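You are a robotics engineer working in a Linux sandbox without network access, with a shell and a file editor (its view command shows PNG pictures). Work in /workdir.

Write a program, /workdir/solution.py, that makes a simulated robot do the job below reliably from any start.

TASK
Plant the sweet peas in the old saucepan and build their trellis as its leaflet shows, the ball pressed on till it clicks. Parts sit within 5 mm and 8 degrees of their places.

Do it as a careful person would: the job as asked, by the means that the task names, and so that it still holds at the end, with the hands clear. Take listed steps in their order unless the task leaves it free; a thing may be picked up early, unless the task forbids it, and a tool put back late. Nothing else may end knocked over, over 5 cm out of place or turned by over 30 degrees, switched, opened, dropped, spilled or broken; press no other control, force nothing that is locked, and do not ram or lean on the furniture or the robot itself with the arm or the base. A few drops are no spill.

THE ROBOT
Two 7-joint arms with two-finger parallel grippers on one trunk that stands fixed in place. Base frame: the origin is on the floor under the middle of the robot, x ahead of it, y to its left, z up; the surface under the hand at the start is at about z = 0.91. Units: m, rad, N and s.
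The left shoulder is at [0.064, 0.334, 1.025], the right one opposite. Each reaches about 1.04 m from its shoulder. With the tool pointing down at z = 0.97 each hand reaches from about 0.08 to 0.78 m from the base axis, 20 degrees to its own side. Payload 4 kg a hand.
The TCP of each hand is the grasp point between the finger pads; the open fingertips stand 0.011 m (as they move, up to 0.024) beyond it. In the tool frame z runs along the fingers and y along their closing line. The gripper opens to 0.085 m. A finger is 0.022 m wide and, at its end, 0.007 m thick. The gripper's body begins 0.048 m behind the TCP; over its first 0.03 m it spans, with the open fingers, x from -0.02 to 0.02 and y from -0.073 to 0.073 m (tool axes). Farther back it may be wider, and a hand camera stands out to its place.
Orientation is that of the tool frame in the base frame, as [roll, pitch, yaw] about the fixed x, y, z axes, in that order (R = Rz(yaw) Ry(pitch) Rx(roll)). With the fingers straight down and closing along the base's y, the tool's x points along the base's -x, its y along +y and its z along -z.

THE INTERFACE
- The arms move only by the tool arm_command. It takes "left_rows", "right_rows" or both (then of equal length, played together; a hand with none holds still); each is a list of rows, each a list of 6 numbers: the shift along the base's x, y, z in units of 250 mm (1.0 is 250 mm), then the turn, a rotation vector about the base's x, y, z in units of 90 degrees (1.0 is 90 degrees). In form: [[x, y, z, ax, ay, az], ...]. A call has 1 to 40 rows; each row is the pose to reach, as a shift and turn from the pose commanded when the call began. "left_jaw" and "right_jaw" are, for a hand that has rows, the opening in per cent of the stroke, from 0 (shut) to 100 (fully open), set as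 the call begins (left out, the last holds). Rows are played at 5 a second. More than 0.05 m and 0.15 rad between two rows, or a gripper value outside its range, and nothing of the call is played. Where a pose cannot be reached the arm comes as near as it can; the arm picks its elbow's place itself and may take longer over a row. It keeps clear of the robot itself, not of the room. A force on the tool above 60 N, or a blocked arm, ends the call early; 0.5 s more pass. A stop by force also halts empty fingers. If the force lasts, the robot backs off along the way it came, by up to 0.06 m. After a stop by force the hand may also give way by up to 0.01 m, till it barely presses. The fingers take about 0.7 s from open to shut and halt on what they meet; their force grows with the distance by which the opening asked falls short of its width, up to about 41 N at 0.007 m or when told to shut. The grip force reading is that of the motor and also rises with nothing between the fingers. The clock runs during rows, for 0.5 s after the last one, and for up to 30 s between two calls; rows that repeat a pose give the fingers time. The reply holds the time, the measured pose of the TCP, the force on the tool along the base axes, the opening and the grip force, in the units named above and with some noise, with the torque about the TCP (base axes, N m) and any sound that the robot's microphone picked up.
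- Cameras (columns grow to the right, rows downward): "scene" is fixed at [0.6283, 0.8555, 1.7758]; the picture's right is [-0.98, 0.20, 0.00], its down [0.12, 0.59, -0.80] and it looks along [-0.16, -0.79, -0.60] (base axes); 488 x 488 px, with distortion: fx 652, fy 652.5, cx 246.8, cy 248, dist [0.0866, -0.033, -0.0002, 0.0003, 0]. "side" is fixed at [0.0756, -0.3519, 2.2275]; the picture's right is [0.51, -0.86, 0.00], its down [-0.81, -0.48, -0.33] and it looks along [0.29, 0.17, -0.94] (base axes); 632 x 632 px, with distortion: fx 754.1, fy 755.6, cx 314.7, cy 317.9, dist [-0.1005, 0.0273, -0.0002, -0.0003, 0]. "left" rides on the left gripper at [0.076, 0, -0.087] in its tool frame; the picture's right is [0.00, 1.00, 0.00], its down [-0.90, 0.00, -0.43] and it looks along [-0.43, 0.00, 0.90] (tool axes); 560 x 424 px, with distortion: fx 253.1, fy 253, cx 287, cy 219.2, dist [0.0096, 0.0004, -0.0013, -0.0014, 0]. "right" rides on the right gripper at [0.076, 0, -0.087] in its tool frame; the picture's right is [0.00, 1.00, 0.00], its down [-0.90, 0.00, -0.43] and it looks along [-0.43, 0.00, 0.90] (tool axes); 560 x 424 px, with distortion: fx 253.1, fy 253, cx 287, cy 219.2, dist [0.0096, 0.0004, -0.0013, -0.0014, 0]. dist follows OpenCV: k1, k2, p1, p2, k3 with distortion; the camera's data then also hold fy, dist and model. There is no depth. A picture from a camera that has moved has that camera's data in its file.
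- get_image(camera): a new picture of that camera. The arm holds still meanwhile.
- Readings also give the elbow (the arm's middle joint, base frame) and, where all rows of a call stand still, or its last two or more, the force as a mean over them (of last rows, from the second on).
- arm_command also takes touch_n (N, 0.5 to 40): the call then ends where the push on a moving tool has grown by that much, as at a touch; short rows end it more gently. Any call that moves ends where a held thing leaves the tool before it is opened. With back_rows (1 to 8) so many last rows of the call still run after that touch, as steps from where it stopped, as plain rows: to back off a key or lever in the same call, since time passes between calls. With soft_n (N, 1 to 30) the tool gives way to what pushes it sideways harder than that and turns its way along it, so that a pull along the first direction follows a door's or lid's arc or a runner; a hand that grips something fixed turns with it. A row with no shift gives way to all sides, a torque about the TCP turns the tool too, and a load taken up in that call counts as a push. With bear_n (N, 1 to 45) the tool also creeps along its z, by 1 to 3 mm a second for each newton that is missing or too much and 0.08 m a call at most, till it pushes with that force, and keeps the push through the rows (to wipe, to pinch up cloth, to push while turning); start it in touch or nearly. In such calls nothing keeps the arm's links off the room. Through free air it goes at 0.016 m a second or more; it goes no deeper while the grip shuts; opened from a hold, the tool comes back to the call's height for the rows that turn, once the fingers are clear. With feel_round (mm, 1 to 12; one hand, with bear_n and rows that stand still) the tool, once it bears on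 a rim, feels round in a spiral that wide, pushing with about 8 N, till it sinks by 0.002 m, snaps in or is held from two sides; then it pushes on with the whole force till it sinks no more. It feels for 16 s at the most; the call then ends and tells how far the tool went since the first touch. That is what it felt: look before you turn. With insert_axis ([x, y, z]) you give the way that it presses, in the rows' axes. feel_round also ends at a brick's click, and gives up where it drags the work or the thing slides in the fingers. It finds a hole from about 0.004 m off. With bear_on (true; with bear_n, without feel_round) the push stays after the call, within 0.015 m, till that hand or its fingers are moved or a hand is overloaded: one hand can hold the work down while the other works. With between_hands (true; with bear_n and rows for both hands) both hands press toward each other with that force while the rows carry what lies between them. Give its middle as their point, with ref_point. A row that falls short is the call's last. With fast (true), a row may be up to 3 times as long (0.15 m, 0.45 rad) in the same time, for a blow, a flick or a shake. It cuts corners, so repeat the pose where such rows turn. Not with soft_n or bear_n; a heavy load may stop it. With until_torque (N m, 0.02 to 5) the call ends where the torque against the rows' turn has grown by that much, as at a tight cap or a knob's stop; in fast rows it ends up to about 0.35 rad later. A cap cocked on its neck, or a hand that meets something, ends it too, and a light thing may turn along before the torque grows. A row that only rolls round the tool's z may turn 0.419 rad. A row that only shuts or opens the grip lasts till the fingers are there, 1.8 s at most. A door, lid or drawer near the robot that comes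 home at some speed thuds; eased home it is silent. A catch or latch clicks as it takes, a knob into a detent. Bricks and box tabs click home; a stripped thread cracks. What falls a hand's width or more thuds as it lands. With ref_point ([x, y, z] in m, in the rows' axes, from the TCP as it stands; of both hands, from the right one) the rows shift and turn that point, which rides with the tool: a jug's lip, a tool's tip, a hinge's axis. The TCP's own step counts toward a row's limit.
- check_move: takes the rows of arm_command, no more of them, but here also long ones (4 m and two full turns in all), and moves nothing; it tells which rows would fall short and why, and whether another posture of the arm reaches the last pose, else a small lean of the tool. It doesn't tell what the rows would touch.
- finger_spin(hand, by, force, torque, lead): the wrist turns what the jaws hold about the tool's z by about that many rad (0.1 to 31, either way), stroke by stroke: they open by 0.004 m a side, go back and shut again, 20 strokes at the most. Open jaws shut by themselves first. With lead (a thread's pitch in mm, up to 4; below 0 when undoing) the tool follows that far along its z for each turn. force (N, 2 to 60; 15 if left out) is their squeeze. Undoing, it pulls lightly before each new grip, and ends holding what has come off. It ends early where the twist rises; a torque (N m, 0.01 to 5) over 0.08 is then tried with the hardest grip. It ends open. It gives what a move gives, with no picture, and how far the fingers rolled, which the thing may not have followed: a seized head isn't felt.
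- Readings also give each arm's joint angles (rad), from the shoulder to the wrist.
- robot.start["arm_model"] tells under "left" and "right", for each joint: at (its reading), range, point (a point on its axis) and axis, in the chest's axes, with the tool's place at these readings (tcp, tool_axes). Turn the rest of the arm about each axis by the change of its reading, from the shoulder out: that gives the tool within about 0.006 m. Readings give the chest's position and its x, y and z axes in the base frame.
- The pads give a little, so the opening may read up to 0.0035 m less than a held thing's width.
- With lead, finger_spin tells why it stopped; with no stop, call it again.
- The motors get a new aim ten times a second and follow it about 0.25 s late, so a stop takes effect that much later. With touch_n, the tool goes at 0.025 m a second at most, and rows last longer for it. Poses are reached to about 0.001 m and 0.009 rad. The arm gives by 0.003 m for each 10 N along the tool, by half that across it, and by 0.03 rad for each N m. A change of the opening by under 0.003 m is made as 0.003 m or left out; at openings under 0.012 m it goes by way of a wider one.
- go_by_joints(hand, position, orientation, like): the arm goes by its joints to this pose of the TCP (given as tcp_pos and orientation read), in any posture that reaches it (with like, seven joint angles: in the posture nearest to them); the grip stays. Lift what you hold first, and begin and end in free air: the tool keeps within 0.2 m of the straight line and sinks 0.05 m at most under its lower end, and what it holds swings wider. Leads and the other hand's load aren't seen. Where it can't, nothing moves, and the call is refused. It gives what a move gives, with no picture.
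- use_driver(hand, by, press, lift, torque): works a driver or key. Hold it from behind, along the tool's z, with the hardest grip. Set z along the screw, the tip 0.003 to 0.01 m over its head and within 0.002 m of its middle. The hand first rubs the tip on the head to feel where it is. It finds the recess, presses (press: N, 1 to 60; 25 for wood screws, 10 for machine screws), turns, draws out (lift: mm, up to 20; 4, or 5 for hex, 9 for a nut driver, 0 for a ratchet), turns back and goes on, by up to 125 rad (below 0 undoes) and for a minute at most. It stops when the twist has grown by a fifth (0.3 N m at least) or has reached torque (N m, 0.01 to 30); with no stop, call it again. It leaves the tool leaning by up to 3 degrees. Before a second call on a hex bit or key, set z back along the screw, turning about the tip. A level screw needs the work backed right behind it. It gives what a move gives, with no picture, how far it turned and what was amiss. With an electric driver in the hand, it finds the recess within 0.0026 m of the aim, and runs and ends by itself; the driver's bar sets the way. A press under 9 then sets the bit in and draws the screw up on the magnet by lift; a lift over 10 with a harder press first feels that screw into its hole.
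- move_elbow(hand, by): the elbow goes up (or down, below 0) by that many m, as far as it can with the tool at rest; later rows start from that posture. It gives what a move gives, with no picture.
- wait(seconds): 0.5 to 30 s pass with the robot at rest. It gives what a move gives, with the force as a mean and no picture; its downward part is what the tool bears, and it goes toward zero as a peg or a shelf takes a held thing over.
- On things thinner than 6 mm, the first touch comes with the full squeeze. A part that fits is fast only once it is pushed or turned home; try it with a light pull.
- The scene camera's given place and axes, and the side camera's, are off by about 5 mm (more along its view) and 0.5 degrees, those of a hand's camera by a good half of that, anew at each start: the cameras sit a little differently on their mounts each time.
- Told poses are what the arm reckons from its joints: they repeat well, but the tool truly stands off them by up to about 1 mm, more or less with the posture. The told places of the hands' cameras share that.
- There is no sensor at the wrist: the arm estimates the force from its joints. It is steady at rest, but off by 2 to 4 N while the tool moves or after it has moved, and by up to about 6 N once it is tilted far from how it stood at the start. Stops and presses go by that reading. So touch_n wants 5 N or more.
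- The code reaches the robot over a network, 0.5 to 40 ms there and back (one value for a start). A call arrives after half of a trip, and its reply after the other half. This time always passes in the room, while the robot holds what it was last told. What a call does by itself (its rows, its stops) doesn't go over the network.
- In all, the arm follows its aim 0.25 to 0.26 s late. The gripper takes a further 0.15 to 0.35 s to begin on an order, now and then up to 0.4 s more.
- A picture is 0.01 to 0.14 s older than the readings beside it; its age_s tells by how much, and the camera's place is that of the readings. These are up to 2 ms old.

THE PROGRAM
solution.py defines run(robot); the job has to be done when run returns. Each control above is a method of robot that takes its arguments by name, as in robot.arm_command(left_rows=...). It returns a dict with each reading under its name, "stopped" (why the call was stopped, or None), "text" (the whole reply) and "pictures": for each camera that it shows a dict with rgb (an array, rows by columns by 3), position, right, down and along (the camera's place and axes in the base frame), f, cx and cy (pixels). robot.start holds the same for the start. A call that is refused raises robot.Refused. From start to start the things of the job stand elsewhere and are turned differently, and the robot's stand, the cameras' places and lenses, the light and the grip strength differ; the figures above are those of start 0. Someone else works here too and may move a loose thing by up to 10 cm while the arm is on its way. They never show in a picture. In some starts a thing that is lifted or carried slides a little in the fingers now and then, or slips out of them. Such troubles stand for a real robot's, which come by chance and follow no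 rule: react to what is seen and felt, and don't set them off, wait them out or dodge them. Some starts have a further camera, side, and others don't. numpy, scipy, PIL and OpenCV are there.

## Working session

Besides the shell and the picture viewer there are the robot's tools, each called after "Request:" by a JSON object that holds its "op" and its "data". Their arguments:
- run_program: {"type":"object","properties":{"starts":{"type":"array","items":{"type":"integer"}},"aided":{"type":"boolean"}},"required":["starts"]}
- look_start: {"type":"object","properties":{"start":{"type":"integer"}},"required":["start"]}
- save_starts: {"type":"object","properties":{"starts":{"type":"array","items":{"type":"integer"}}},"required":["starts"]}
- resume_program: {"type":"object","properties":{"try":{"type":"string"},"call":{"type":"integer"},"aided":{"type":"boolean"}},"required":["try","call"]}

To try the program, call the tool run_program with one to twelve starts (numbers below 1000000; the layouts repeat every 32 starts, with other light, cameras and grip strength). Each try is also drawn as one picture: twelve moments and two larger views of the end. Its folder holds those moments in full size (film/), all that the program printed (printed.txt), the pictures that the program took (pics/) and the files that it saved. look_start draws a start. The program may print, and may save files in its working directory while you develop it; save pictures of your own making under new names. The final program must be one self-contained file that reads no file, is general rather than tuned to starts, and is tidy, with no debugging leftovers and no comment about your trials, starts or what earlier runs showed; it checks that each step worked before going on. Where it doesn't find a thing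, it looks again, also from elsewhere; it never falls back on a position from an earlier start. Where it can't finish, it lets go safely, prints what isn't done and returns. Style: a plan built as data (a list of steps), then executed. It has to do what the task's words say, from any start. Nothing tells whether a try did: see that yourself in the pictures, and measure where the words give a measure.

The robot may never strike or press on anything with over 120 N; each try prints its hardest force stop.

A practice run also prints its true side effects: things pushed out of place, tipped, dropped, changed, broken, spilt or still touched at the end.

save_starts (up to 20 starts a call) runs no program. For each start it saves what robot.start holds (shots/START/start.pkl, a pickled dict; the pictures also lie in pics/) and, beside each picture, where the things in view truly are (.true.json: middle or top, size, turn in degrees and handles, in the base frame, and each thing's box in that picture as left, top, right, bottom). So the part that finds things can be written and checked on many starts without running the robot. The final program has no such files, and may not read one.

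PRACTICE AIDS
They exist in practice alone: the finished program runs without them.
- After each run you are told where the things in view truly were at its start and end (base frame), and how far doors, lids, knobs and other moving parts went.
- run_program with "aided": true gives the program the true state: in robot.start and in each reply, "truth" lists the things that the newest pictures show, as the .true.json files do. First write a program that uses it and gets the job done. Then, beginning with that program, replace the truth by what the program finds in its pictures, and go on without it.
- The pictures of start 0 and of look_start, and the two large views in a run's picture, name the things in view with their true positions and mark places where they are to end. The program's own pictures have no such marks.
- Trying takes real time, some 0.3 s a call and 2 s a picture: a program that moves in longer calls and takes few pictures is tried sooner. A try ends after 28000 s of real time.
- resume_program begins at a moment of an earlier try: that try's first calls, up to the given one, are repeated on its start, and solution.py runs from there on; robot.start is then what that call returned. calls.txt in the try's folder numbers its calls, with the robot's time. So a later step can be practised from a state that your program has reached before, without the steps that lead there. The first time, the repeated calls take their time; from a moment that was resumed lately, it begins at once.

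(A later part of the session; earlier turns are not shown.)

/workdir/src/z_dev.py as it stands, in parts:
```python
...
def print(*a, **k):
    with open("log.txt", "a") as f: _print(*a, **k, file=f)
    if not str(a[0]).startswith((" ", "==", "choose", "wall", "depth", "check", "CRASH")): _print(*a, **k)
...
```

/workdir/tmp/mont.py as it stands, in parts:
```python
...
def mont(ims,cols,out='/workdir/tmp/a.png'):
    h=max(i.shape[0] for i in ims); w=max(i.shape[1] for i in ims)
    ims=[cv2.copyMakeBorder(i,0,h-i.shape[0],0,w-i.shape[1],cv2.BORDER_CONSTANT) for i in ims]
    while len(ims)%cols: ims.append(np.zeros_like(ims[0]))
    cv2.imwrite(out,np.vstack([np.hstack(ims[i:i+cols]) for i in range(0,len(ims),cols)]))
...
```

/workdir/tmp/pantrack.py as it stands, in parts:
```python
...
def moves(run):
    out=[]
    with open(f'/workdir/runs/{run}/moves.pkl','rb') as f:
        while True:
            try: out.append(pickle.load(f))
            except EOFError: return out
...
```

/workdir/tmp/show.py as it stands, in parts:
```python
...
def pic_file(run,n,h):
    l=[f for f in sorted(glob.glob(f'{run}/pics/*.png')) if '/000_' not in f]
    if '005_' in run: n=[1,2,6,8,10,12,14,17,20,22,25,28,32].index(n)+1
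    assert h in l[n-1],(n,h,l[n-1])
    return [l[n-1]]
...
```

```bash
cd /workdir; cat src/d_arm.py src/e_room.py src/g_plan.py; cat tmp/replay.py; sed -n 168,184p runs/037_start233/calls.txt | cut -c1-250
```

```text
# ---------------------------------------------------------------- the robot's body

def fingertip(width):
    """How far the fingertips stand beyond the TCP at this opening."""
    return np.sqrt(0.0571 ** 2 - (width / 2 - 0.0049) ** 2) - 0.0325


def hand_spheres(width):
    """The gripper as spheres in the tool frame: x, y, z, radius, and the room that each should keep."""
    tip, half = fingertip(width), width / 2
    knuckle = (0.057 + 0.005 * min(width / 0.03, 1), -0.062 - 0.3 * width)
    bars = [((0, 0, -0.137), (0, 0, -0.26), 0.041), ((0, 0, -0.103), (0, 0, -0.117), 0.024),
            ((0, -0.024, -0.084), (0, 0.024, -0.084), 0.021), ((0, -0.008, -0.066), (0, 0.008, -0.066), 0.02),
            ((0.04, 0, -0.12), (0.081, 0, -0.099), 0.008)]
    bars += [(polar(0.026, a, -0.112), polar(0.026, a + 45, -0.112), 0.014) for a in range(0, 360, 45)]
    for side in (-1, 1):
        bars += [((x, side * (half + 0.0035), tip - 0.0035), (x, side * (half + 0.0035), tip - 0.034), 0.0036)
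                 for x in (-0.0075, 0, 0.0075)]
        for x in (-0.006, 0.006):
            elbow = (x, side * (half + 0.024), tip - 0.051)
            bars += [((x, side * (half + 0.008), tip - 0.012), (x, side * (half + 0.008), tip - 0.045), 0.0062),
                     ((x, side * (half + 0.012), tip - 0.048), elbow, 0.008),
                     (elbow, (x, side * knuckle[0], knuckle[1]), 0.0085),
                     ((2.1 * x, side * (half + 0.008), tip - 0.046), (2.1 * x, side * 0.013, -0.075), 0.007)]
        bars += [((0.081, side * 0.006, -0.099), (0.081, side * 0.006, -0.099), 0.018),
                 ((-0.045, side * 0.007, -0.094), (-0.045, side * 0.007, -0.11), 0.015),
                 ((0.064, side * 0.032, -0.154), (0.064, 0, -0.154), 0.019)]
    spheres = []
    for a, b, radius in bars:
        count = 1 + int(np.ceil(np.linalg.norm(np.subtract(a, b)) / (1.2 * radius)))
        spheres += [(*p, radius, 0.4 * radius - 0.0014 if radius < 0.015 else 0.005)
                    for p in np.linspace(a, b, count)]
    return np.array(spheres)


class Arm:
    """Kinematics of one arm, for many postures at a time."""
    # spheres between two joints: the joints, the share of the way, the radius and the room to keep
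    LINKS = [(1, 3, k / 8, 0.056, 0.003 * k) for k in range(2, 8)] + [(3, 5, 0, 0.072, 0.025)] \
        + [(3, 5, k / 7, 0.052, 0.025 - 0.0025 * k) for k in range(1, 7)] + [(3, 5, 1, 0.062, 0.007)]

    def __init__(self, start, hand):
        model = start["arm_model"][hand]
        chest = pose(start["chest position"], np.array(start["chest axes"]).T)
        self.zero = np.array(model["at"])
        self.low, self.high = np.array(model["range"]).T
        self.points = place(chest, model["point"])
        self.axes = unit(np.array(model["axis"]) @ chest[:3, :3].T)
        self.tool = chest @ pose(model["tcp"], Rotation.from_matrix(np.array(model["tool_axes"]).T).as_matrix())
        (tool,), (joints,), (axes,) = self.forward(np.zeros((1, 7)))
        self.signs = np.sign(axes.sum(1))
        self.upright = tool[:3, :3]
        self.shoulder = np.r_[joints[0, :2], joints[1, 2]]
        self.column = np.array([(*self.shoulder + z * Z, 0.06, 0.04) for z in np.arange(-0.2, 0.35, 0.1)])
        self.lengths = np.diff([joints[1, 2], joints[3, 2], joints[5, 2], tool[2, 3]])

    def forward(self, q):
        """Tool poses, joint places and joint axes."""
        frames = np.tile(np.eye(4), (len(q), 1, 1))
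        joints, axes = np.empty((len(q), 7, 3)), np.empty((len(q), 7, 3))
        for i in range(7):
            rotation = frames[:, :3, :3]
            joints[:, i] = rotation @ self.points[i] + frames[:, :3, 3]
            axes[:, i] = rotation @ self.axes[i]
            frames[:, :3, :3] = rotation @ turns(self.axes[i], q[:, i] - self.zero[i])
            frames[:, :3, 3] = joints[:, i] - frames[:, :3, :3] @ self.points[i]
        return frames @ self.tool, joints, axes

    def follow(self, q, goal, rounds=3):
        """The nearest postures that put the tool at a pose close by, and which of them get there."""
        for k in range(rounds + 1):
            tools, joints, axes = self.forward(q)
            d = goal[:3, :3] @ tools[:, :3, :3].transpose(0, 2, 1)
            miss = np.c_[goal[:3, 3] - tools[:, :3, 3], (d - d.transpose(0, 2, 1))[:, [2, 0, 1], [1, 2, 0]] / 2]
            if k == rounds:
                return q, np.abs(miss).max(1) < 0.002
            jacobian = np.concatenate([np.cross(axes, tools[:, None, :3, 3] - joints), axes], 2)
            square = jacobian.transpose(0, 2, 1) @ jacobian + 1e-5 * np.eye(6)
            q = q + (jacobian @ np.linalg.solve(square, miss[..., None]))[..., 0]

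    def postures(self, goal):
        """Postures with the elbow up that reach a pose."""
        upper, fore, hand = self.lengths
        reach = goal[:3, 3] - hand * goal[:3, 2] - self.shoulder
        distance = np.linalg.norm(reach)
        if not 0.24 < distance < upper + fore - 0.004:
            return np.zeros((0, 7))
        along = reach / distance
        up = unit(Z - along * along[2])
        part = (distance ** 2 + upper ** 2 - fore ** 2) / (2 * distance)
        swivel = turns(along, np.radians(np.arange(-72, 73, 9))) @ up
        elbow = part * along + np.sqrt(upper ** 2 - part ** 2) * swivel
        found = []
        for s2, s6 in product((1, -1), repeat=2):
            q1, q2 = np.arctan2(s2 * elbow[:, 1], s2 * elbow[:, 0]), s2 * np.arccos(elbow[:, 2] / upper)
            frames = turns(Z, q1) @ turns(Y, q2)
            forearm = np.einsum("nji,nj->ni", frames, unit(reach - elbow))
            q3, q4 = np.arctan2(forearm[:, 1], forearm[:, 0]), np.arccos(forearm[:, 2])
            m = (frames @ turns(Z, q3) @ turns(Y, q4)).transpose(0, 2, 1) @ goal[:3, :3] @ self.upright.T
            found.append(np.c_[q1, q2, q3, q4, np.arctan2(s6 * m[:, 1, 2], s6 * m[:, 0, 2]),
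                               s6 * np.arccos(np.clip(m[:, 2, 2], -1, 1)),
                               np.arctan2(s6 * m[:, 2, 1], -s6 * m[:, 2, 0])] * self.signs)
        q, reached = self.follow(np.vstack(found), goal, 4)
        return q[reached & (self.slack(q) > 0.05)]

    def slack(self, q):
        """How far (rad) the postures are from a joint's end, or from a stretched elbow."""
        return np.minimum(np.minimum(q - self.low, self.high - q).min(-1), q[..., 3] - 0.3)

    def link_spheres(self, joints):
        """Upper arm and forearm as spheres, like hand_spheres but in the base frame."""
        a, b, share, radius, room = (np.array(column) for column in zip(*self.LINKS))
        centres = joints[:, a] + share[:, None] * (joints[:, b] - joints[:, a])
        return np.dstack([centres, np.broadcast_to(np.c_[radius, room], (len(joints), len(a), 2))])

    def spheres(self, q, at_tool):
        tools, joints, _ = self.forward(q)
        return np.concatenate([self.link_spheres(joints), carry(tools, at_tool)], 1)


def carry(tools, spheres):
    """Spheres of the tool frame at each of these tool poses."""
    result = np.tile(spheres, (len(tools), 1, 1))
    result[..., :3] = spheres[:, :3] @ tools[:, :3, :3].transpose(0, 2, 1) + tools[:, None, :3, 3]
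    return result


# ---------------------------------------------------------------- the room

FAR = 0.04                 # gaps wider than this count as this
TABLE_DEPTH = 0.415        # from the table's front edge to the leaflet
LEEWAYS = (0.0, 0.002, 0.004)
MAST = [(0, 0, z, 0.05, 0.02) for z in np.arange(0.8, 1.9, 0.06)]


class Room:
    """What the arms have to keep off: the table, the wall, the leaflet's stand and the things."""

    def __init__(self):
        self.things = []
        self.floor = TABLE + CANE_LENGTH + 0.02      # cautious bounds, till the cameras have seen the table
        self.wall, self.back = -0.5, 0.62
        self.leeway = 0.0          # how much of the room to keep is given up where a part stands in a tight spot

    def measure(self, views):
        """Find where the dark table ends at the wall on the right and at the leaflet ahead."""
        def border(points):
            bright = seen = 0
            for view in views:
                uv = view.project(points)[0]
                free = sample(view.free, uv)
                bright, seen = bright + free * sample(view.colour("white"), uv), seen + free
            profile = np.array([np.median(b[s > 0.5] / s[s > 0.5]) if s.max() > 0.5 else np.nan
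                                for b, s in zip(bright, seen)])
            windows = np.lib.stride_tricks.sliding_window_view(profile, 32)
            rise = np.nan_to_num(np.median(windows[:, 16:], 1) - windows[:, :16].mean(1))
            if rise.max() < 0.3:
                raise Trouble("the table's edges are not in sight")
            first = np.argmax(rise > 0.9 * rise.max())
            window = np.nan_to_num(profile[first:first + 32], nan=np.nanmax(profile))
            steps = [window[k:k + 3].mean() - window[k - 3:k].mean() for k in range(12, 26)]
            return points[first + 11 + np.argmax(steps):, 0][:2].mean(0)

        ys, xs = np.meshgrid(np.arange(-0.35, -0.8, -0.002), np.arange(0.32, 0.6, 0.01), indexing="ij")
        self.wall = border(np.dstack([xs, ys, np.full(xs.shape, TABLE)]))[1]
        xs, ys = np.meshgrid(np.arange(0.5, 0.85, 0.002), np.arange(-0.25, 0.03, 0.01), indexing="ij")
        self.back = border(np.dstack([xs, ys, np.full(xs.shape, TABLE)]))[0] - 0.004

    def gaps(self, spheres, ignore=()):
        """The room to spare for each sphere of each set."""
        centres, need = spheres[..., :3], spheres[..., 3] + spheres[..., 4] - self.leeway
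        x, y, z = np.moveaxis(centres, -1, 0)
        leaflet = np.maximum((self.back + 0.55 * (z - TABLE) - x) * 0.87, self.wall + 0.22 - y)
        table = np.maximum(z - self.floor, 0.19 - x)
        gaps = np.minimum(np.minimum.reduce([table, leaflet, y - self.wall, self.back + 0.2 - x]) - need, FAR)
        low, high = (centres - need[..., None]).min((0, 1)), (centres + need[..., None]).max((0, 1))
        for thing in self.things:
            if thing in ignore or thing.frame is None:
                continue
            corners = place(thing.frame, block(thing.shape.low, thing.shape.high))
            first, last = corners.min(0) - FAR, corners.max(0) + FAR
            if (first < high).all() and (last > low).all():
                near = (z < last[2] + need) & (y > first[1] - need) & (y < last[1] + need) \
                    & (x > first[0] - need) & (x < last[0] + need)
                if near.any():
                    distance = thing.shape.tree.query(place(inverse(thing.frame), centres[near]),
                                                      distance_upper_bound=FAR + need[near].max())[0]
                    gaps[near] = np.minimum(gaps[near], distance - need[near])
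        return gaps

    def gap(self, spheres, ignore=()):
        return self.gaps(spheres, ignore).min(-1)

    def in_sight(self, eye, points, spheres, ignore=()):
        """Which points nothing hides from an eye: neither a thing nor these spheres."""
        length = np.linalg.norm(eye - points, axis=1)
        along = np.minimum(np.arange(0.016, 0.3, 0.005), length[:, None])
        rays = points[:, None] + along[..., None] * unit(eye - points)[:, None]
        clear = self.gap(np.dstack([rays, np.full((*along.shape, 2), (0.003, 0))]), ignore) > 0
        offsets = spheres[:, :3] - points[:, None]
        nearest = np.clip(np.einsum("nmk,nk->nm", offsets, unit(eye - points)), 0, length[:, None])
        passing = np.linalg.norm(offsets - nearest[..., None] * unit(eye - points)[:, None], axis=2)
        return clear & (passing > spheres[:, 3] + 0.002).all(1)


def apart(spheres, others):
    """The least room to spare between each set of spheres and some other spheres."""
    others = np.asarray(others)
    distance = cdist(spheres[..., :3].reshape(-1, 3), others[:, :3]) - others[:, 3] - others[:, 4]
    return (distance.min(1).reshape(spheres.shape[:-1]) - spheres[..., 3] - spheres[..., 4]).min(-1)


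# ---------------------------------------------------------------- the plan

@dataclass
class Grip:
    """A way to hold a part: the tool's pose in the part's frame, the opening, and how little it is liked."""
    tool: np.ndarray
    width: float
    cost: float


def pinch(point, width, depth, cost, azimuth, tilt, camera_above, roll=0):
    """The grip whose fingertips reach that deep beyond a point of the part."""
    tool = pose(point) @ pointing(azimuth, tilt, camera_above) @ turn(Z, roll)
    return Grip(tool @ pose((0, 0, depth - fingertip(width))), width, cost)


def seedling_grips():
    """By the leaves, best from straight above."""
    return [pinch((0, 0, 0.05), 0.038, 0.012, 0, 0, 0, False)] \
        + [pinch((0, 0, 0.052), 0.038, 0.007, tilt / 15, 0, tilt, above)
           for tilt, above in product((25, 50, 70), (0, 1))]


def label_grips():
    """By its edges, near the top; where it lies flat, with the fingers' corners."""
    grips = [pinch((0, 0, 0.083), 0.016, 0.003, abs(tilt - 45) / 40 + abs(askew) / 15 + above + way / 60,
                   way + askew, tilt, above)
             for way, askew, tilt, above in product((0, 180), range(0, -35, -5), range(32, 69, 6), (0, 1))]
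    for height, tilt, above in product((0.088, 0.078, 0.055, 0.03), (45, 55, 65, 75, 90, 110), (0, 1)):
        corner = place(turn(Y, -tilt), 0.011 * X)
        point = (0.0016 - abs(corner[0]), 0, height - corner[2])
        grips.append(pinch(point, 0.016, 0, 7 + abs(tilt - 75) / 20 + above - 10 * height, 0, tilt, above))
    return grips


def cane_grips():
    """From a side, between the beads."""
    return [pinch((0, 0, 0.183), 0.008, depth, abs(tilt - 55) / 20 + 0.5 * above + (depth < 0.01), 0, tilt, above)
            for depth, tilt, above in product((0.011, 0.004), (45, 60, 75), (0, 1))]


def hoop_grips(sleeve):
    """By a sleeve, or else by the ring between two sleeves; the fingers close along a radius."""
    grips = [pinch(polar(CIRCLE, 0, 0.0125), sleeve, 0.003, abs(tilt - 50) / 20 + 0.3 * (not above), way, tilt, above)
             for way, tilt, above in product((90, -90), (30, 40, 50, 60, 68), (0, 1))]
    for a, way, tilt, above in product((30, 60, 90), (90, -90), (0, 20, 40), (0, 1)):
        point = polar(CIRCLE, a, 0.004 + 0.009 * np.sin(np.radians(tilt)))
        grips.append(pinch(point, 0.007, 0, 1.0, a + way, tilt, above))
    return grips


def dome_grips():
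    """By a leg, from outside."""
    return [pinch(dome_leg(0, 55), 0.007, 0.01, abs(tilt - 45) / 20, 180, tilt, above)
            for tilt, above in product((30, 45, 60), (0, 1))]


def ball_grips():
    """Across its neck's line; the last ones serve to move it out of a tight spot."""
    grips = [pinch((0, 0, BALL_NECK), 0.03, depth, abs(tilt - 60) / 30 + abs(roll) / 30 + (depth < 0.008),
                   0, tilt, above, roll)
             for depth, tilt, above, roll in product((0.008, 0.004), (45, 60, 75, 88), (0, 1), (0, -25, 25))]
    return grips + [pinch((0, 0, BALL_NECK), 0.03, 0.008, 3, 0, 90, 0)] \
        + [pinch((0, 0, 0.02), 0.0395, 0.008, 3, 0, 90, 0, roll) for roll in (-90, 90)]


def standing(height=0.0):
    return pose((0, 0, TABLE + height))


def lying(height, middle, tilt=90):
    return standing(height) @ turn(Y, tilt) @ pose((0, 0, -middle))


@dataclass(eq=False)
class Thing:
    name: str
    shape: Shape
    period: int            # degrees after which it is the same again; 0 if it is round
    rests: list            # how it is laid out, then how else it can come to rest
    grips: list = ()
    looks: Shape = None    # what the cameras look for, if not its shape
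    frame: np.ndarray = None
    slot: np.ndarray = None    # its pose in the rack's frame, while it stands there
    placed: bool = False
    failures: list = field(default_factory=list)    # the hands that found no way to it

    def __post_init__(self):
        self.looks = self.looks or self.shape

    def alike(self, spacing=15):
        """The turns about its axis that leave it the same."""
        return [turn(Z, a) for a in range(0, 360, self.period or spacing)]


@dataclass
class Step:
    """Put one of the parts at its seat in the pan's frame; it meets its mates at the height of entry above that."""
    name: str
    parts: list
    mates: list
    seat: np.ndarray
    entry: float
    drop: float = -0.002   # the fingers let go that far above the seat; below 0, they feel for it
    snaps: bool = False
    watch_from: int = 40   # the elevation of the second camera (degrees)

    def entry_pose(self, pan):
        """Where the part has to be as it meets its mates."""
        nominal = pan.frame @ shifted(self.seat, self.entry * Z)
        if len(self.mates) == 3:
            tips = np.array([place(cane.frame, CANE_LENGTH * Z) for cane in self.mates])
            spokes = place(inverse(nominal), tips) - place(inverse(nominal), tips.mean(0))
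            yaw = np.mean([(heading(spoke) + 60) % 120 - 60 for spoke in spokes])
            return pose(tips.mean(0), nominal[:3, :3]) @ turn(Z, yaw)
        return nominal if self.mates[0] is pan else self.mates[0].frame @ pose(PEG_TOP * Z)


@dataclass
class Target:
    """Poses in which a part may arrive, how deep it sinks from there, and how high above them it is brought."""
    entries: list
    depth: float
    hover: float


def make_plan():
    """The things on the table, and the leaflet's steps."""
    pan = Thing("saucepan", PAN, 360, [standing()], looks=ALL_MARKS)
    rack = Thing("rack", RACK, 180, [standing()])
    seedlings = [Thing(f"seedling {n}", SEEDLING, 0, [standing(), lying(0.0165, 0.036, 88)], seedling_grips())
                 for n in (1, 2, 3)]
    label = Thing("label", LABEL, 360, [standing(0.005), lying(0.0022, 0.047)], label_grips())
    canes = [Thing(f"cane {n}", CANE, 0, [standing(0.005), lying(0.011, LOW_BEAD, 87)], cane_grips())
             for n in (1, 2, 3)]
    blue = Thing("blue hoop", BLUE_HOOP, 120, [standing()], hoop_grips(0.0244))
    white = Thing("white hoop", WHITE_HOOP, 120, [standing()], hoop_grips(0.0186))
    top = Thing("dome", DOME, 120, [standing()], dome_grips())
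    ball = Thing("ball", BALL, 0, [lying(BALL_RADIUS, BALL_NECK), standing()], ball_grips())

    feet = SOIL - FERRULE_DEPTH
    dome_seat = feet + CANE_LENGTH - SOCKET_DEPTH
    steps = [
        *(Step(f"plant seedling {n}", seedlings, [pan], pose(hole - HOLE_DEPTH * Z), HOLE_DEPTH, drop=0.002)
          for n, hole in enumerate(HOLES, 1)),
        Step("stand the label in its slot", [label], [pan], pose(SLOT - SLOT_DEPTH * Z), SLOT_DEPTH),
        *(Step(f"stand cane {n} in its ferrule", canes, [pan], pose(ferrule - FERRULE_DEPTH * Z), FERRULE_DEPTH)
          for n, ferrule in enumerate(FERRULES, 1)),
        Step("slide on the blue hoop", [blue], canes, pose((feet + LOW_BEAD) * Z), CANE_LENGTH - LOW_BEAD,
             watch_from=20),
        Step("slide on the white hoop", [white], canes, pose((feet + HIGH_BEAD) * Z), CANE_LENGTH - HIGH_BEAD,
             watch_from=50),
        Step("set the dome on the canes", [top], canes, pose(dome_seat * Z), SOCKET_DEPTH, watch_from=20),
        Step("press on the ball", [ball], [top], pose((dome_seat + PEG_FOOT) * Z), PEG_TOP - PEG_FOOT,
             snaps=True, watch_from=20),
    ]
    return [pan, rack, *canes, label, blue, white, top, ball, *seedlings], steps
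"""rebuild a Gardener and views of a logged run"""
from show import *
from pantrack import moves
def gardener(run,state,start_no):
    F=NS(start=cam.start(start_no%32),Refused=Exception); G=Gardener(F); st=pickle.load(open(state,'rb')); G.mover.mounts=st['mounts']; G.room.floor,G.room.wall,G.room.back=st['room']
    for t,(f,p,l),k in zip(G.room.things,st['things'],st['slots']): t.frame,t.placed,t.looks,t.slot=f,p,getattr(sol,l),None if k is None else RACK_SLOTS[k]
    return G
def views_at(G,run,calls):
    out=[]; k=0
    for n,name,a,r in moves(run):
        if name!='get_image': G.mover.readings=r; continue
        k+=1
        if n in calls:
            h=a['camera']; v=View(cam.load(pic_file('/workdir/runs/'+run,k,h)[0]),h,G.mover.mounts[h],np.vstack([G.mover.body(x) for x in HANDS])); v.number=n; out.append(v)
    return out
168 241.9 s go_by_joints
169 241.9 s get_image
170 242.7 s arm_command
171 245.0 s arm_command
172 246.2 s arm_command
173 248.2 s arm_command
174 250.6 s go_by_joints
175 252.3 s go_by_joints
176 255.4 s go_by_joints
177 257.8 s go_by_joints
178 258.5 s arm_command
179 260.0 s arm_command
180 260.7 s arm_command
181 260.7 s get_image
182 262.7 s go_by_joints
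183 263.5 s go_by_joints
184 264.7 s go_by_joints
```

```bash
cd /workdir; cat tmp/pantrack.py; ls runs/037_start233 | head -30; cd tmp; cat > t40.py <<'E'
from replay import *
run='037_start233'
for n,name,a,r in moves(run):
    if 164<=n<=181:
        if name=='get_image': print(n,'img'); continue
        h=a.get('hand') or ('left' if 'left_rows' in a else 'right')
        tr=[ (t['name'],np.round(t.get('middle',t.get('top')),3).tolist()) for t in r.get('truth',[]) if any(k in t['name'] for k in ('rack','label','tray','holder'))] if 'truth' in r else None
        print(n,name,h,np.round(r[h+'_tcp_pos'],3),np.round(np.degrees(r[h+'_orientation'])),np.round(r[h+'_joint angles'],2),np.round(r[h+'_elbow'],2),r['stopped'], np.round(a.get('like',[]),2))
E
python t40.py
```

```text
import pickle,sys,numpy as np
def moves(run):
    out=[]
    with open(f'/workdir/runs/{run}/moves.pkl','rb') as f:
        while True:
            try: out.append(pickle.load(f))
            except EOFError: return out
if __name__=='__main__':
    last={}
    for n,name,k,r in moves(sys.argv[1]):
        tr=r.get('truth')
        if not tr or name!='get_image': continue
        for t in (tr['things'] if isinstance(tr,dict) else tr):
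            if any(w in t['name'] for w in sys.argv[2].split(',')):
                v=np.r_[t['centre'],t['yaw']/1000]; key=t['name']
                if key not in last or np.abs(v-last[key][0]).max()>0.0025: print(n,'since',last.get(key,(0,0))[1],key,t['centre'],t['yaw'],t['tilt'])
                last[key]=(v,n)
calls.txt
film
film.png
fit_047_survey_0.pkl
fit_054_confirm_1.pkl
fit_059_glance_2.pkl
fit_062_glance_3.pkl
fit_070_best_of_4.pkl
fit_070_best_of_5.pkl
fit_070_best_of_6.pkl
fit_070_best_of_7.pkl
fit_070_best_of_8.pkl
fit_070_measure_9.pkl
fit_073_best_of_10.pkl
fit_073_best_of_11.pkl
fit_073_best_of_12.pkl
fit_073_best_of_13.pkl
fit_073_best_of_14.pkl
fit_073_measure_15.pkl
fit_076_best_of_16.pkl
fit_076_best_of_17.pkl
fit_076_best_of_18.pkl
fit_076_best_of_19.pkl
fit_076_best_of_20.pkl
fit_076_measure_21.pkl
fit_079_best_of_22.pkl
fit_079_best_of_23.pkl
fit_079_best_of_24.pkl
fit_079_best_of_25.pkl
fit_079_best_of_26.pklTraceback (most recent call last):
  File "/workdir/tmp/t40.py", line 7, in <module>
    tr=[ (t['name'],np.round(t.get('middle',t.get('top')),3).tolist()) for t in r.get('truth',[]) if any(k in t['name'] for k in ('rack','label','tray','holder'))] if 'truth' in r else None
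                    ~~~~~~~~^^^^^^^^^^^^^^^^^^^^^^^^^^^^^^^^
    return _wrapfunc(a, 'round', decimals=decimals, out=out)
    return _wrapit(obj, method, *args, **kwds)
    result = getattr(arr, method)(*args, **kwds)
TypeError: unsupported operand type(s) for *: 'NoneType' and 'float'
```

```bash
cd /workdir/tmp; cat > t40.py <<'E'
from replay import *
run='037_start233'
for n,name,a,r in moves(run):
    if 164<=n<=181:
        if name=='get_image': print(n,'img'); continue
        h=a.get('hand') or ('left' if 'left_rows' in a else 'right')
        print(n,name[:6],h,np.round(r[h+'_tcp_pos'],3),np.round(np.degrees(r[h+'_orientation'])),np.round(r[h+'_joint angles'],2),np.round(r[h+'_wrist_force'],0),r['stopped'], np.round(a.get('like',[]),2))
E
python t40.py; python pantrack.py 037_start233 rack,label,cane | tail -20; ls ../runs/037_start233/film; grep -v "^  fit\|^  #" ../runs/037_start233/printed.txt | tail -5 | cut -c1-200
```

```text
164 go_by_ right [ 0.522 -0.415  1.187] [179.  53. 176.] [-0.44 -0.19 -0.07  1.97  2.56 -0.53  0.69] [-0.  0. -0.] None [-0.43 -0.19 -0.07  1.97  2.58 -0.53  0.68]
165 go_by_ right [ 0.537 -0.403  1.153] [177.  56. 178.] [-0.38 -0.14 -0.02  2.09  2.2  -0.4   1.09] [ 0.  1. -0.] None [-0.4  -0.14 -0.04  2.09  2.2  -0.4   1.08]
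166 go_by_ right [ 0.533 -0.418  1.105] [180.  56. 178.] [-0.29 -0.09  0.06  2.21  1.83 -0.26  1.48] [ 1.  1. -0.] None [-0.37 -0.09 -0.02  2.21  1.82 -0.26  1.49]
167 go_by_ right [ 0.536 -0.407  1.069] [178.  56. 178.] [-0.27 -0.02  0.08  2.29  1.33 -0.3   2.01] [ 2. -2.  2.] None [-0.36 -0.02 -0.01  2.29  1.34 -0.3   1.99]
168 go_by_ right [ 0.533 -0.419  1.036] [180.  56. 177.] [-0.26  0.05  0.1   2.36  0.9  -0.35  2.45] [0. 0. 0.] None [-0.35  0.05  0.    2.36  0.85 -0.34  2.5 ]
169 img
170 arm_co right [ 0.534 -0.418  1.035] [-180.   56.  178.] [-0.26  0.05  0.1   2.37  0.85 -0.35  2.5 ] [-2.  0.  1.] None []
171 arm_co right [ 0.57  -0.421  1.01 ] [-180.   56.  178.] [-0.27  0.19  0.05  2.32  0.63 -0.4   2.7 ] [-1.  0.  1.] None []
172 arm_co right [ 0.57  -0.421  1.01 ] [-180.   56.  178.] [-0.27  0.19  0.05  2.32  0.63 -0.4   2.7 ] [-1.  0.  2.] None []
173 arm_co right [ 0.571 -0.421  1.061] [-179.   56.  178.] [-0.39  0.08 -0.1   2.22  1.06 -0.22  2.25] [ 0.  0. -4.] None []
174 go_by_ left [0.393 0.088 1.103] [-178.  -33.   22.] [ 0.88  0.15 -0.2   1.68  0.63  1.34 -1.63] [ 1. -0.  1.] None [ 0.9   0.15 -0.17  1.68  0.63  1.34 -1.62]
175 go_by_ left [0.33 0.2  1.12] [180. -15.  40.] [ 0.66 -0.09 -0.04  1.74  0.26  1.45 -1.43] [2. 2. 1.] None [ 0.71 -0.09  0.    1.74  0.26  1.45 -1.44]
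176 go_by_ right [ 0.577 -0.425  1.13 ] [150.  58. 141.] [-0.41 -0.02 -0.12  2.16  1.13 -0.19  1.8 ] [-1.  0. -4.] None [-0.41 -0.02 -0.12  2.17  1.13 -0.2   1.81]
177 go_by_ right [ 0.574 -0.426  1.208] [122.  50. 108.] [-0.36 -0.13 -0.08  2.12  1.14 -0.17  1.42] [1. 1. 1.] stopped (right hand): the held thing left the tool; the commanded pose is now the measured one [-0.43 -0.12 -0.14  2.12  1.2  -0.17  1.37]
178 arm_co right [ 0.574 -0.426  1.207] [122.  50. 108.] [-0.36 -0.13 -0.08  2.12  1.14 -0.17  1.42] [1. 1. 1.] None []
179 arm_co right [ 0.574 -0.426  1.207] [122.  50. 108.] [-0.36 -0.13 -0.08  2.12  1.14 -0.17  1.42] [1. 1. 1.] None []
180 arm_co right [ 0.574 -0.426  1.207] [122.  50. 108.] [-0.36 -0.13 -0.08  2.12  1.14 -0.17  1.42] [1. 1. 1.] None []
181 img
209 since 209 beaded cane [0.679, -0.348, 1.06] -85.0 0
209 since 209 beaded cane [0.656, -0.303, 1.06] -68.0 0
212 since 209 beaded cane [0.702, -0.392, 1.06] -70.0 0
212 since 212 beaded cane [0.679, -0.348, 1.06] -85.0 0
212 since 212 beaded cane [0.656, -0.303, 1.06] -68.0 0
214 since 212 beaded cane [0.702, -0.392, 1.06] -70.0 0
214 since 214 beaded cane [0.679, -0.348, 1.06] -85.0 0
214 since 214 beaded cane [0.656, -0.303, 1.06] -68.0 0
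218 since 214 beaded cane [0.702, -0.392, 1.06] -70.0 0
218 since 218 beaded cane [0.679, -0.348, 1.06] -85.0 0
218 since 218 beaded cane [0.656, -0.303, 1.06] -68.0 0
226 since 218 beaded cane [0.702, -0.392, 1.06] -70.0 0
226 since 226 beaded cane [0.679, -0.348, 1.06] -85.0 0
226 since 226 beaded cane [0.656, -0.303, 1.06] -68.0 0
234 since 226 beaded cane [0.702, -0.392, 1.06] -70.0 0
234 since 234 beaded cane [0.679, -0.348, 1.06] -85.0 0
234 since 234 beaded cane [0.656, -0.303, 1.06] -68.0 0
242 since 234 beaded cane [0.702, -0.392, 1.06] -70.0 0
242 since 242 beaded cane [0.679, -0.348, 1.06] -85.0 0
242 since 242 beaded cane [0.656, -0.303, 1.06] -68.0 0
00_0s.png
01_22s.png
02_47s.png
03_67s.png
04_85s.png
05_121s.png
06_145s.png
07_185s.png
08_218s.png
09_258s.png
10_324s.png
11_363s.png
Step 'stand the label in its slot': the fingers did not close on the label.
Step 'stand the label in its slot': the fingers did not close on the label.
Step 'stand the label in its slot': the fingers did not close on the label.
Giving up: step 'stand the label in its slot' keeps failing.
Not done: stand the label in its slot.
```

View /workdir/runs/037_start233/film/09_258s.png

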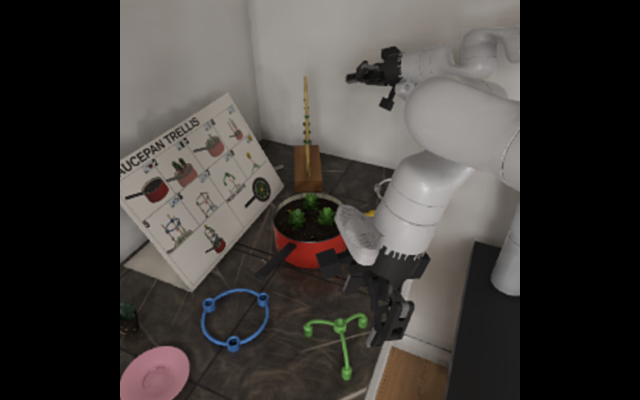

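```bash
cd /workdir/tmp; python pantrack.py 037_start233 rack,label,stand,block | head -20; cat show.py | head -40; python show.py 037_start233 169 181
```

```text
1 since 0 sweet pea label [0.588, -0.42, 0.962] -82.0 0
1 since 0 cane rack [0.578, -0.346, 0.93] -82.0 0
181 since 169 sweet pea label [0.803, -0.33, 0.912] -36.0 90
181 since 169 cane rack [0.69, -0.37, 0.93] -63.0 0
"""show.py RUN TAGGLOB... : overlays of saved fits"""
import glob,pickle,sys
from dev import *
import sol
from types import SimpleNamespace as NS
def pic_file(run,n,h):
    l=[f for f in sorted(glob.glob(f'{run}/pics/*.png')) if '/000_' not in f]
    if '005_' in run: n=[1,2,6,8,10,12,14,17,20,22,25,28,32].index(n)+1
    assert h in l[n-1],(n,h,l[n-1])
    return [l[n-1]]
def load_fit(f,run=None):
    d=pickle.load(open(f,'rb')); run=run or f.rsplit('/',1)[0]; V=[]
    if not glob.glob(run+'/pics'): run=run.rsplit('/',1)[0]
    for n,h,frame,free in d['views']:
        v=View(cam.load(pic_file(run,n,h)[0]),h,np.eye(4),np.array([[0,0,-5,0.01,0]])); v.frame=frame; v.free=np.unpackbits(free).reshape(v.free.shape).astype(np.float32); v.number=n; V.append(v)
    d['views']=V; d['shapes']=[getattr(sol,b[0],None) for b in d['before']]
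    d['known']=[NS(name=n,shape=getattr(sol,s),frame=fr) for n,s,fr in d['things'] if fr is not None and not any(np.allclose(fr,b[1]) for b in d['before'])]
    for v in V: v.heed(d['known'])
    return d
def fitpic(v,items,size=620):
    im=draw(v,items,3,True); k=size/max(im.shape[:2]); im=cv2.resize(im,None,fx=k,fy=k,interpolation=cv2.INTER_AREA if k<1 else cv2.INTER_CUBIC)
    if v.frame[2,1]<0: im=cv2.rotate(im,cv2.ROTATE_180)
    cv2.putText(im,f'{v.number}{v.hand[0]}',(5,18),0,0.6,(0,255,255),2); return im
if __name__=='__main__':
    run=glob.glob(f'/workdir/runs/{sys.argv[1]}*')[0]; ims=[]
    for t in sys.argv[2:]:
        for f in sorted(glob.glob(f'{run}/**/fit_{t}*.pkl',recursive=True)):
            d=load_fit(f); ims+=[fitpic(v,list(zip(d['shapes'],d['after'])),460) for v in d['views']]
    mont.mont(ims,4 if len(ims)>3 else len(ims))Traceback (most recent call last):
  File "/workdir/tmp/show.py", line 28, in <module>
    d=load_fit(f); ims+=[fitpic(v,list(zip(d['shapes'],d['after'])),460) for v in d['views']]
                         ~~~~~~^^^^^^^^^^^^^^^^^^^^^^^^^^^^^^^^^^^^^^^^^
  File "/workdir/tmp/show.py", line 21, in fitpic
    im=draw(v,items,3,True); k=size/max(im.shape[:2]); im=cv2.resize(im,None,fx=k,fy=k,interpolation=cv2.INTER_AREA if k<1 else cv2.INTER_CUBIC)
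  File "/workdir/tmp/dev.py", line 18, in draw
    pts,nr,col=outline(shape,frame,view,view.frame)
               ~~~~~~~^^^^^^^^^^^^^^^^^^^^^^^^^^^^^
  File "/workdir/tmp/sol.py", line 333, in outline
    for colour, corners in shape.pieces:
                           ^^^^^^^^^^^^
AttributeError: 'NoneType' object has no attribute 'pieces'
```

```bash
cd /workdir/tmp; cat > t41.py <<'E'
from replay import *
run='037_start233'; k=0; ims=[]
for n,name,a,r in moves(run):
    if name=='get_image':
        k+=1
        if n in (169,181):
            f=pic_file('/workdir/runs/'+run,k,a['camera'])[0]; im=cv2.imread(f); ims.append(cv2.resize(im,None,fx=1.3,fy=1.3))
mont.mont(ims,2)
E
python t41.py; cat ../src/b_shapes.py
```

```text
# ---------------------------------------------------------------- shapes

def lathe(profile, foot=(0, 0, 0)):
    """Corners of an upright round body with this profile of (radius, height)."""
    return np.array([polar(r, a, z) for r, z in profile for a in range(0, 360, 12)]) + foot


def block(low, high):
    return np.array(list(product(*zip(low, high))), float)


def tube(path, radius):
    """Convex pieces of a round bar along a path."""
    path = np.array(path)
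    tangents = unit(np.gradient(path, axis=0))
    side = unit(np.cross(tangents[0], tangents[len(path) // 2]))
    rings = [p + radius * turns(t, np.arange(16) * np.pi / 8) @ side for p, t in zip(path, tangents)]
    return [np.vstack(pair) for pair in zip(rings, rings[1:])]


def thin_out(points, cell):
    return points[np.unique(np.floor(points / cell).astype(int), axis=0, return_index=True)[1]]


class Shape:
    """A rigid body as convex pieces, each (colour, corners); a colour of None is not looked for."""

    def __init__(self, pieces, rough=1.0):
        self.pieces = [piece for piece in pieces if piece[0]]
        self.rough = rough
        skins = [(colour, self.skin(corners), corners.mean(0)) for colour, corners in pieces]
        self.cloud = thin_out(np.vstack([skin for _, skin, _ in skins]), 0.0025)
        self.sparse = thin_out(self.cloud, 0.009)
        self.tree = cKDTree(self.cloud)
        self.low, self.high = self.cloud.min(0), self.cloud.max(0)
        self.middle = (self.low + self.high) / 2
        self.inner = {}
        for colour, skin, middle in skins:
            if colour:
                self.inner.setdefault(colour, []).append(middle + 0.7 * (skin - middle))

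    @staticmethod
    def skin(corners):
        triangles = corners[ConvexHull(corners, qhull_options="QJ").simplices]
        areas = np.linalg.norm(np.cross(*(triangles[:, 1:] - triangles[:, :1]).transpose(1, 0, 2)), axis=1)
        random = np.random.default_rng(0)
        chosen = random.choice(len(triangles), int(areas.sum() / 6e-6) + 8, p=areas / areas.sum())
        return np.einsum("nk,nkd->nd", random.dirichlet([1, 1, 1], len(chosen)), triangles[chosen])


def pieces_of(placed):
    """The coloured pieces of several (shape, pose)."""
    return [(colour, place(frame, corners)) for shape, frame in placed for colour, corners in shape.pieces]


CIRCLE = 0.0645            # radius on which the canes stand
CANE_ANGLES = (0, 120, 240)
SOIL = 0.075               # heights in the pan, above the table
RIM = 0.105
HOLE_DEPTH, SLOT_DEPTH, FERRULE_DEPTH, SOCKET_DEPTH = 0.035, 0.035, 0.06, 0.016
CANE_LENGTH, LABEL_LENGTH = 0.29, 0.095
LOW_BEAD, HIGH_BEAD = 0.148, 0.224
PEG_FOOT, PEG_TOP = 0.063, 0.076
BALL_RADIUS, BALL_NECK = 0.015, 0.0245
HOLES = [polar(0.040, a, SOIL) for a in (60, 300, 180)]
FERRULES = [polar(CIRCLE, a, SOIL) for a in CANE_ANGLES]
SLOT = np.array([-0.0638, -0.036, SOIL])
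RACK_SLOTS = [pose((0, y, 0.005)) for y in (0.075, 0.025, -0.025, -0.075)]


def pan_wall():
    def stave(a):
        return np.array([polar(r, b, z) for r in (0.086, 0.0915) for b in (a, a + 15) for z in (SOIL, RIM)])
    return [(None, stave(a)) for a in range(0, 360, 15)]


def hoop(colour, sleeve):
    ring = tube([polar(CIRCLE, a, 0.008) for a in range(0, 361, 10)], 0.0035)
    sleeves = [lathe([(sleeve, 0), (sleeve, 0.016)], polar(CIRCLE, a)) for a in CANE_ANGLES]
    return Shape([(colour, piece) for piece in ring + sleeves])


def dome_leg(a, along):
    """A point on a leg of the dome, from the socket (0) to the hub (90)."""
    return polar(CIRCLE * np.cos(np.radians(along)), a, 0.023 + 0.034 * np.sin(np.radians(along)))


def dome():
    pieces = [lathe([(0.012, 0.050), (0.012, PEG_FOOT)]),
              lathe([(0.004, PEG_FOOT), (0.004, PEG_TOP - 0.002), (0.0025, PEG_TOP)])]
    for a in CANE_ANGLES:
        pieces.append(lathe([(0.009, 0), (0.009, 0.021), (0.004, 0.025)], polar(CIRCLE, a)))
        pieces += tube([dome_leg(a, along) for along in range(0, 91, 10)], 0.0035)
    return Shape([("green", piece) for piece in pieces])


HANDLE = np.vstack([block((-0.011, 0.088, 0.068), (0.011, 0.089, 0.082)),
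                    block((-0.011, 0.221, 0.090), (0.011, 0.223, 0.104))])
PAN = Shape([(None, lathe([(0.080, 0), (0.0915, 0.015), (0.0915, SOIL)])), (None, HANDLE)] + pan_wall())
SMALL_MARKS = Shape([("brass", lathe([(0.0086, -0.0002), (0.0086, 0)], p)) for p in FERRULES]
                    + [("black", block((-0.0028, -0.0084, -0.0002), (0.0028, 0.0084, 0)) + SLOT)])
ALL_MARKS = Shape(SMALL_MARKS.pieces + [("black", lathe([(0.0183, -0.0002), (0.0183, 0)], p)) for p in HOLES])
RACK = Shape([("wood", block((-0.04, -0.1, 0), (0.04, 0.1, 0.04)))], rough=3.0)
PLUG = lathe([(0.014, 0), (0.0165, 0.036)])
LEAVES = lathe([(0.014, 0.040), (0.019, 0.048), (0.018, 0.067), (0.010, 0.080)])
SEEDLING = Shape([(None, PLUG), ("green", LEAVES)], rough=5.0)
TOPPLED_SEEDLING = Shape([("brown", PLUG), ("green", LEAVES)], rough=4.0)
LABEL = Shape([("white", block((-0.0022, -0.008, 0), (0.0022, 0.008, LABEL_LENGTH)))])
CANE = Shape([("straw", lathe([(0.002, 0), (0.005, 0.008), (0.005, LOW_BEAD - 0.005)])),
              ("straw", lathe([(0.00375, LOW_BEAD), (0.00375, CANE_LENGTH - 0.008), (0.0012, CANE_LENGTH)])),
              ("green", lathe([(0.005, LOW_BEAD - 0.006), (0.011, LOW_BEAD - 0.002), (0.011, LOW_BEAD)])),
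              ("green", lathe([(0.004, HIGH_BEAD - 0.007), (0.0066, HIGH_BEAD - 0.003), (0.004, HIGH_BEAD)]))])
BLUE_HOOP = hoop("blue", 0.0122)
WHITE_HOOP = hoop("white", 0.0095)
DOME = dome()
BALL = Shape([("yellow", lathe([(BALL_RADIUS * np.cos(a), BALL_NECK + BALL_RADIUS * np.sin(a))
                                for a in np.radians(np.arange(-84, 85, 12))])),
              ("yellow", lathe([(0.009, 0), (0.009, 0.015)]))])
```

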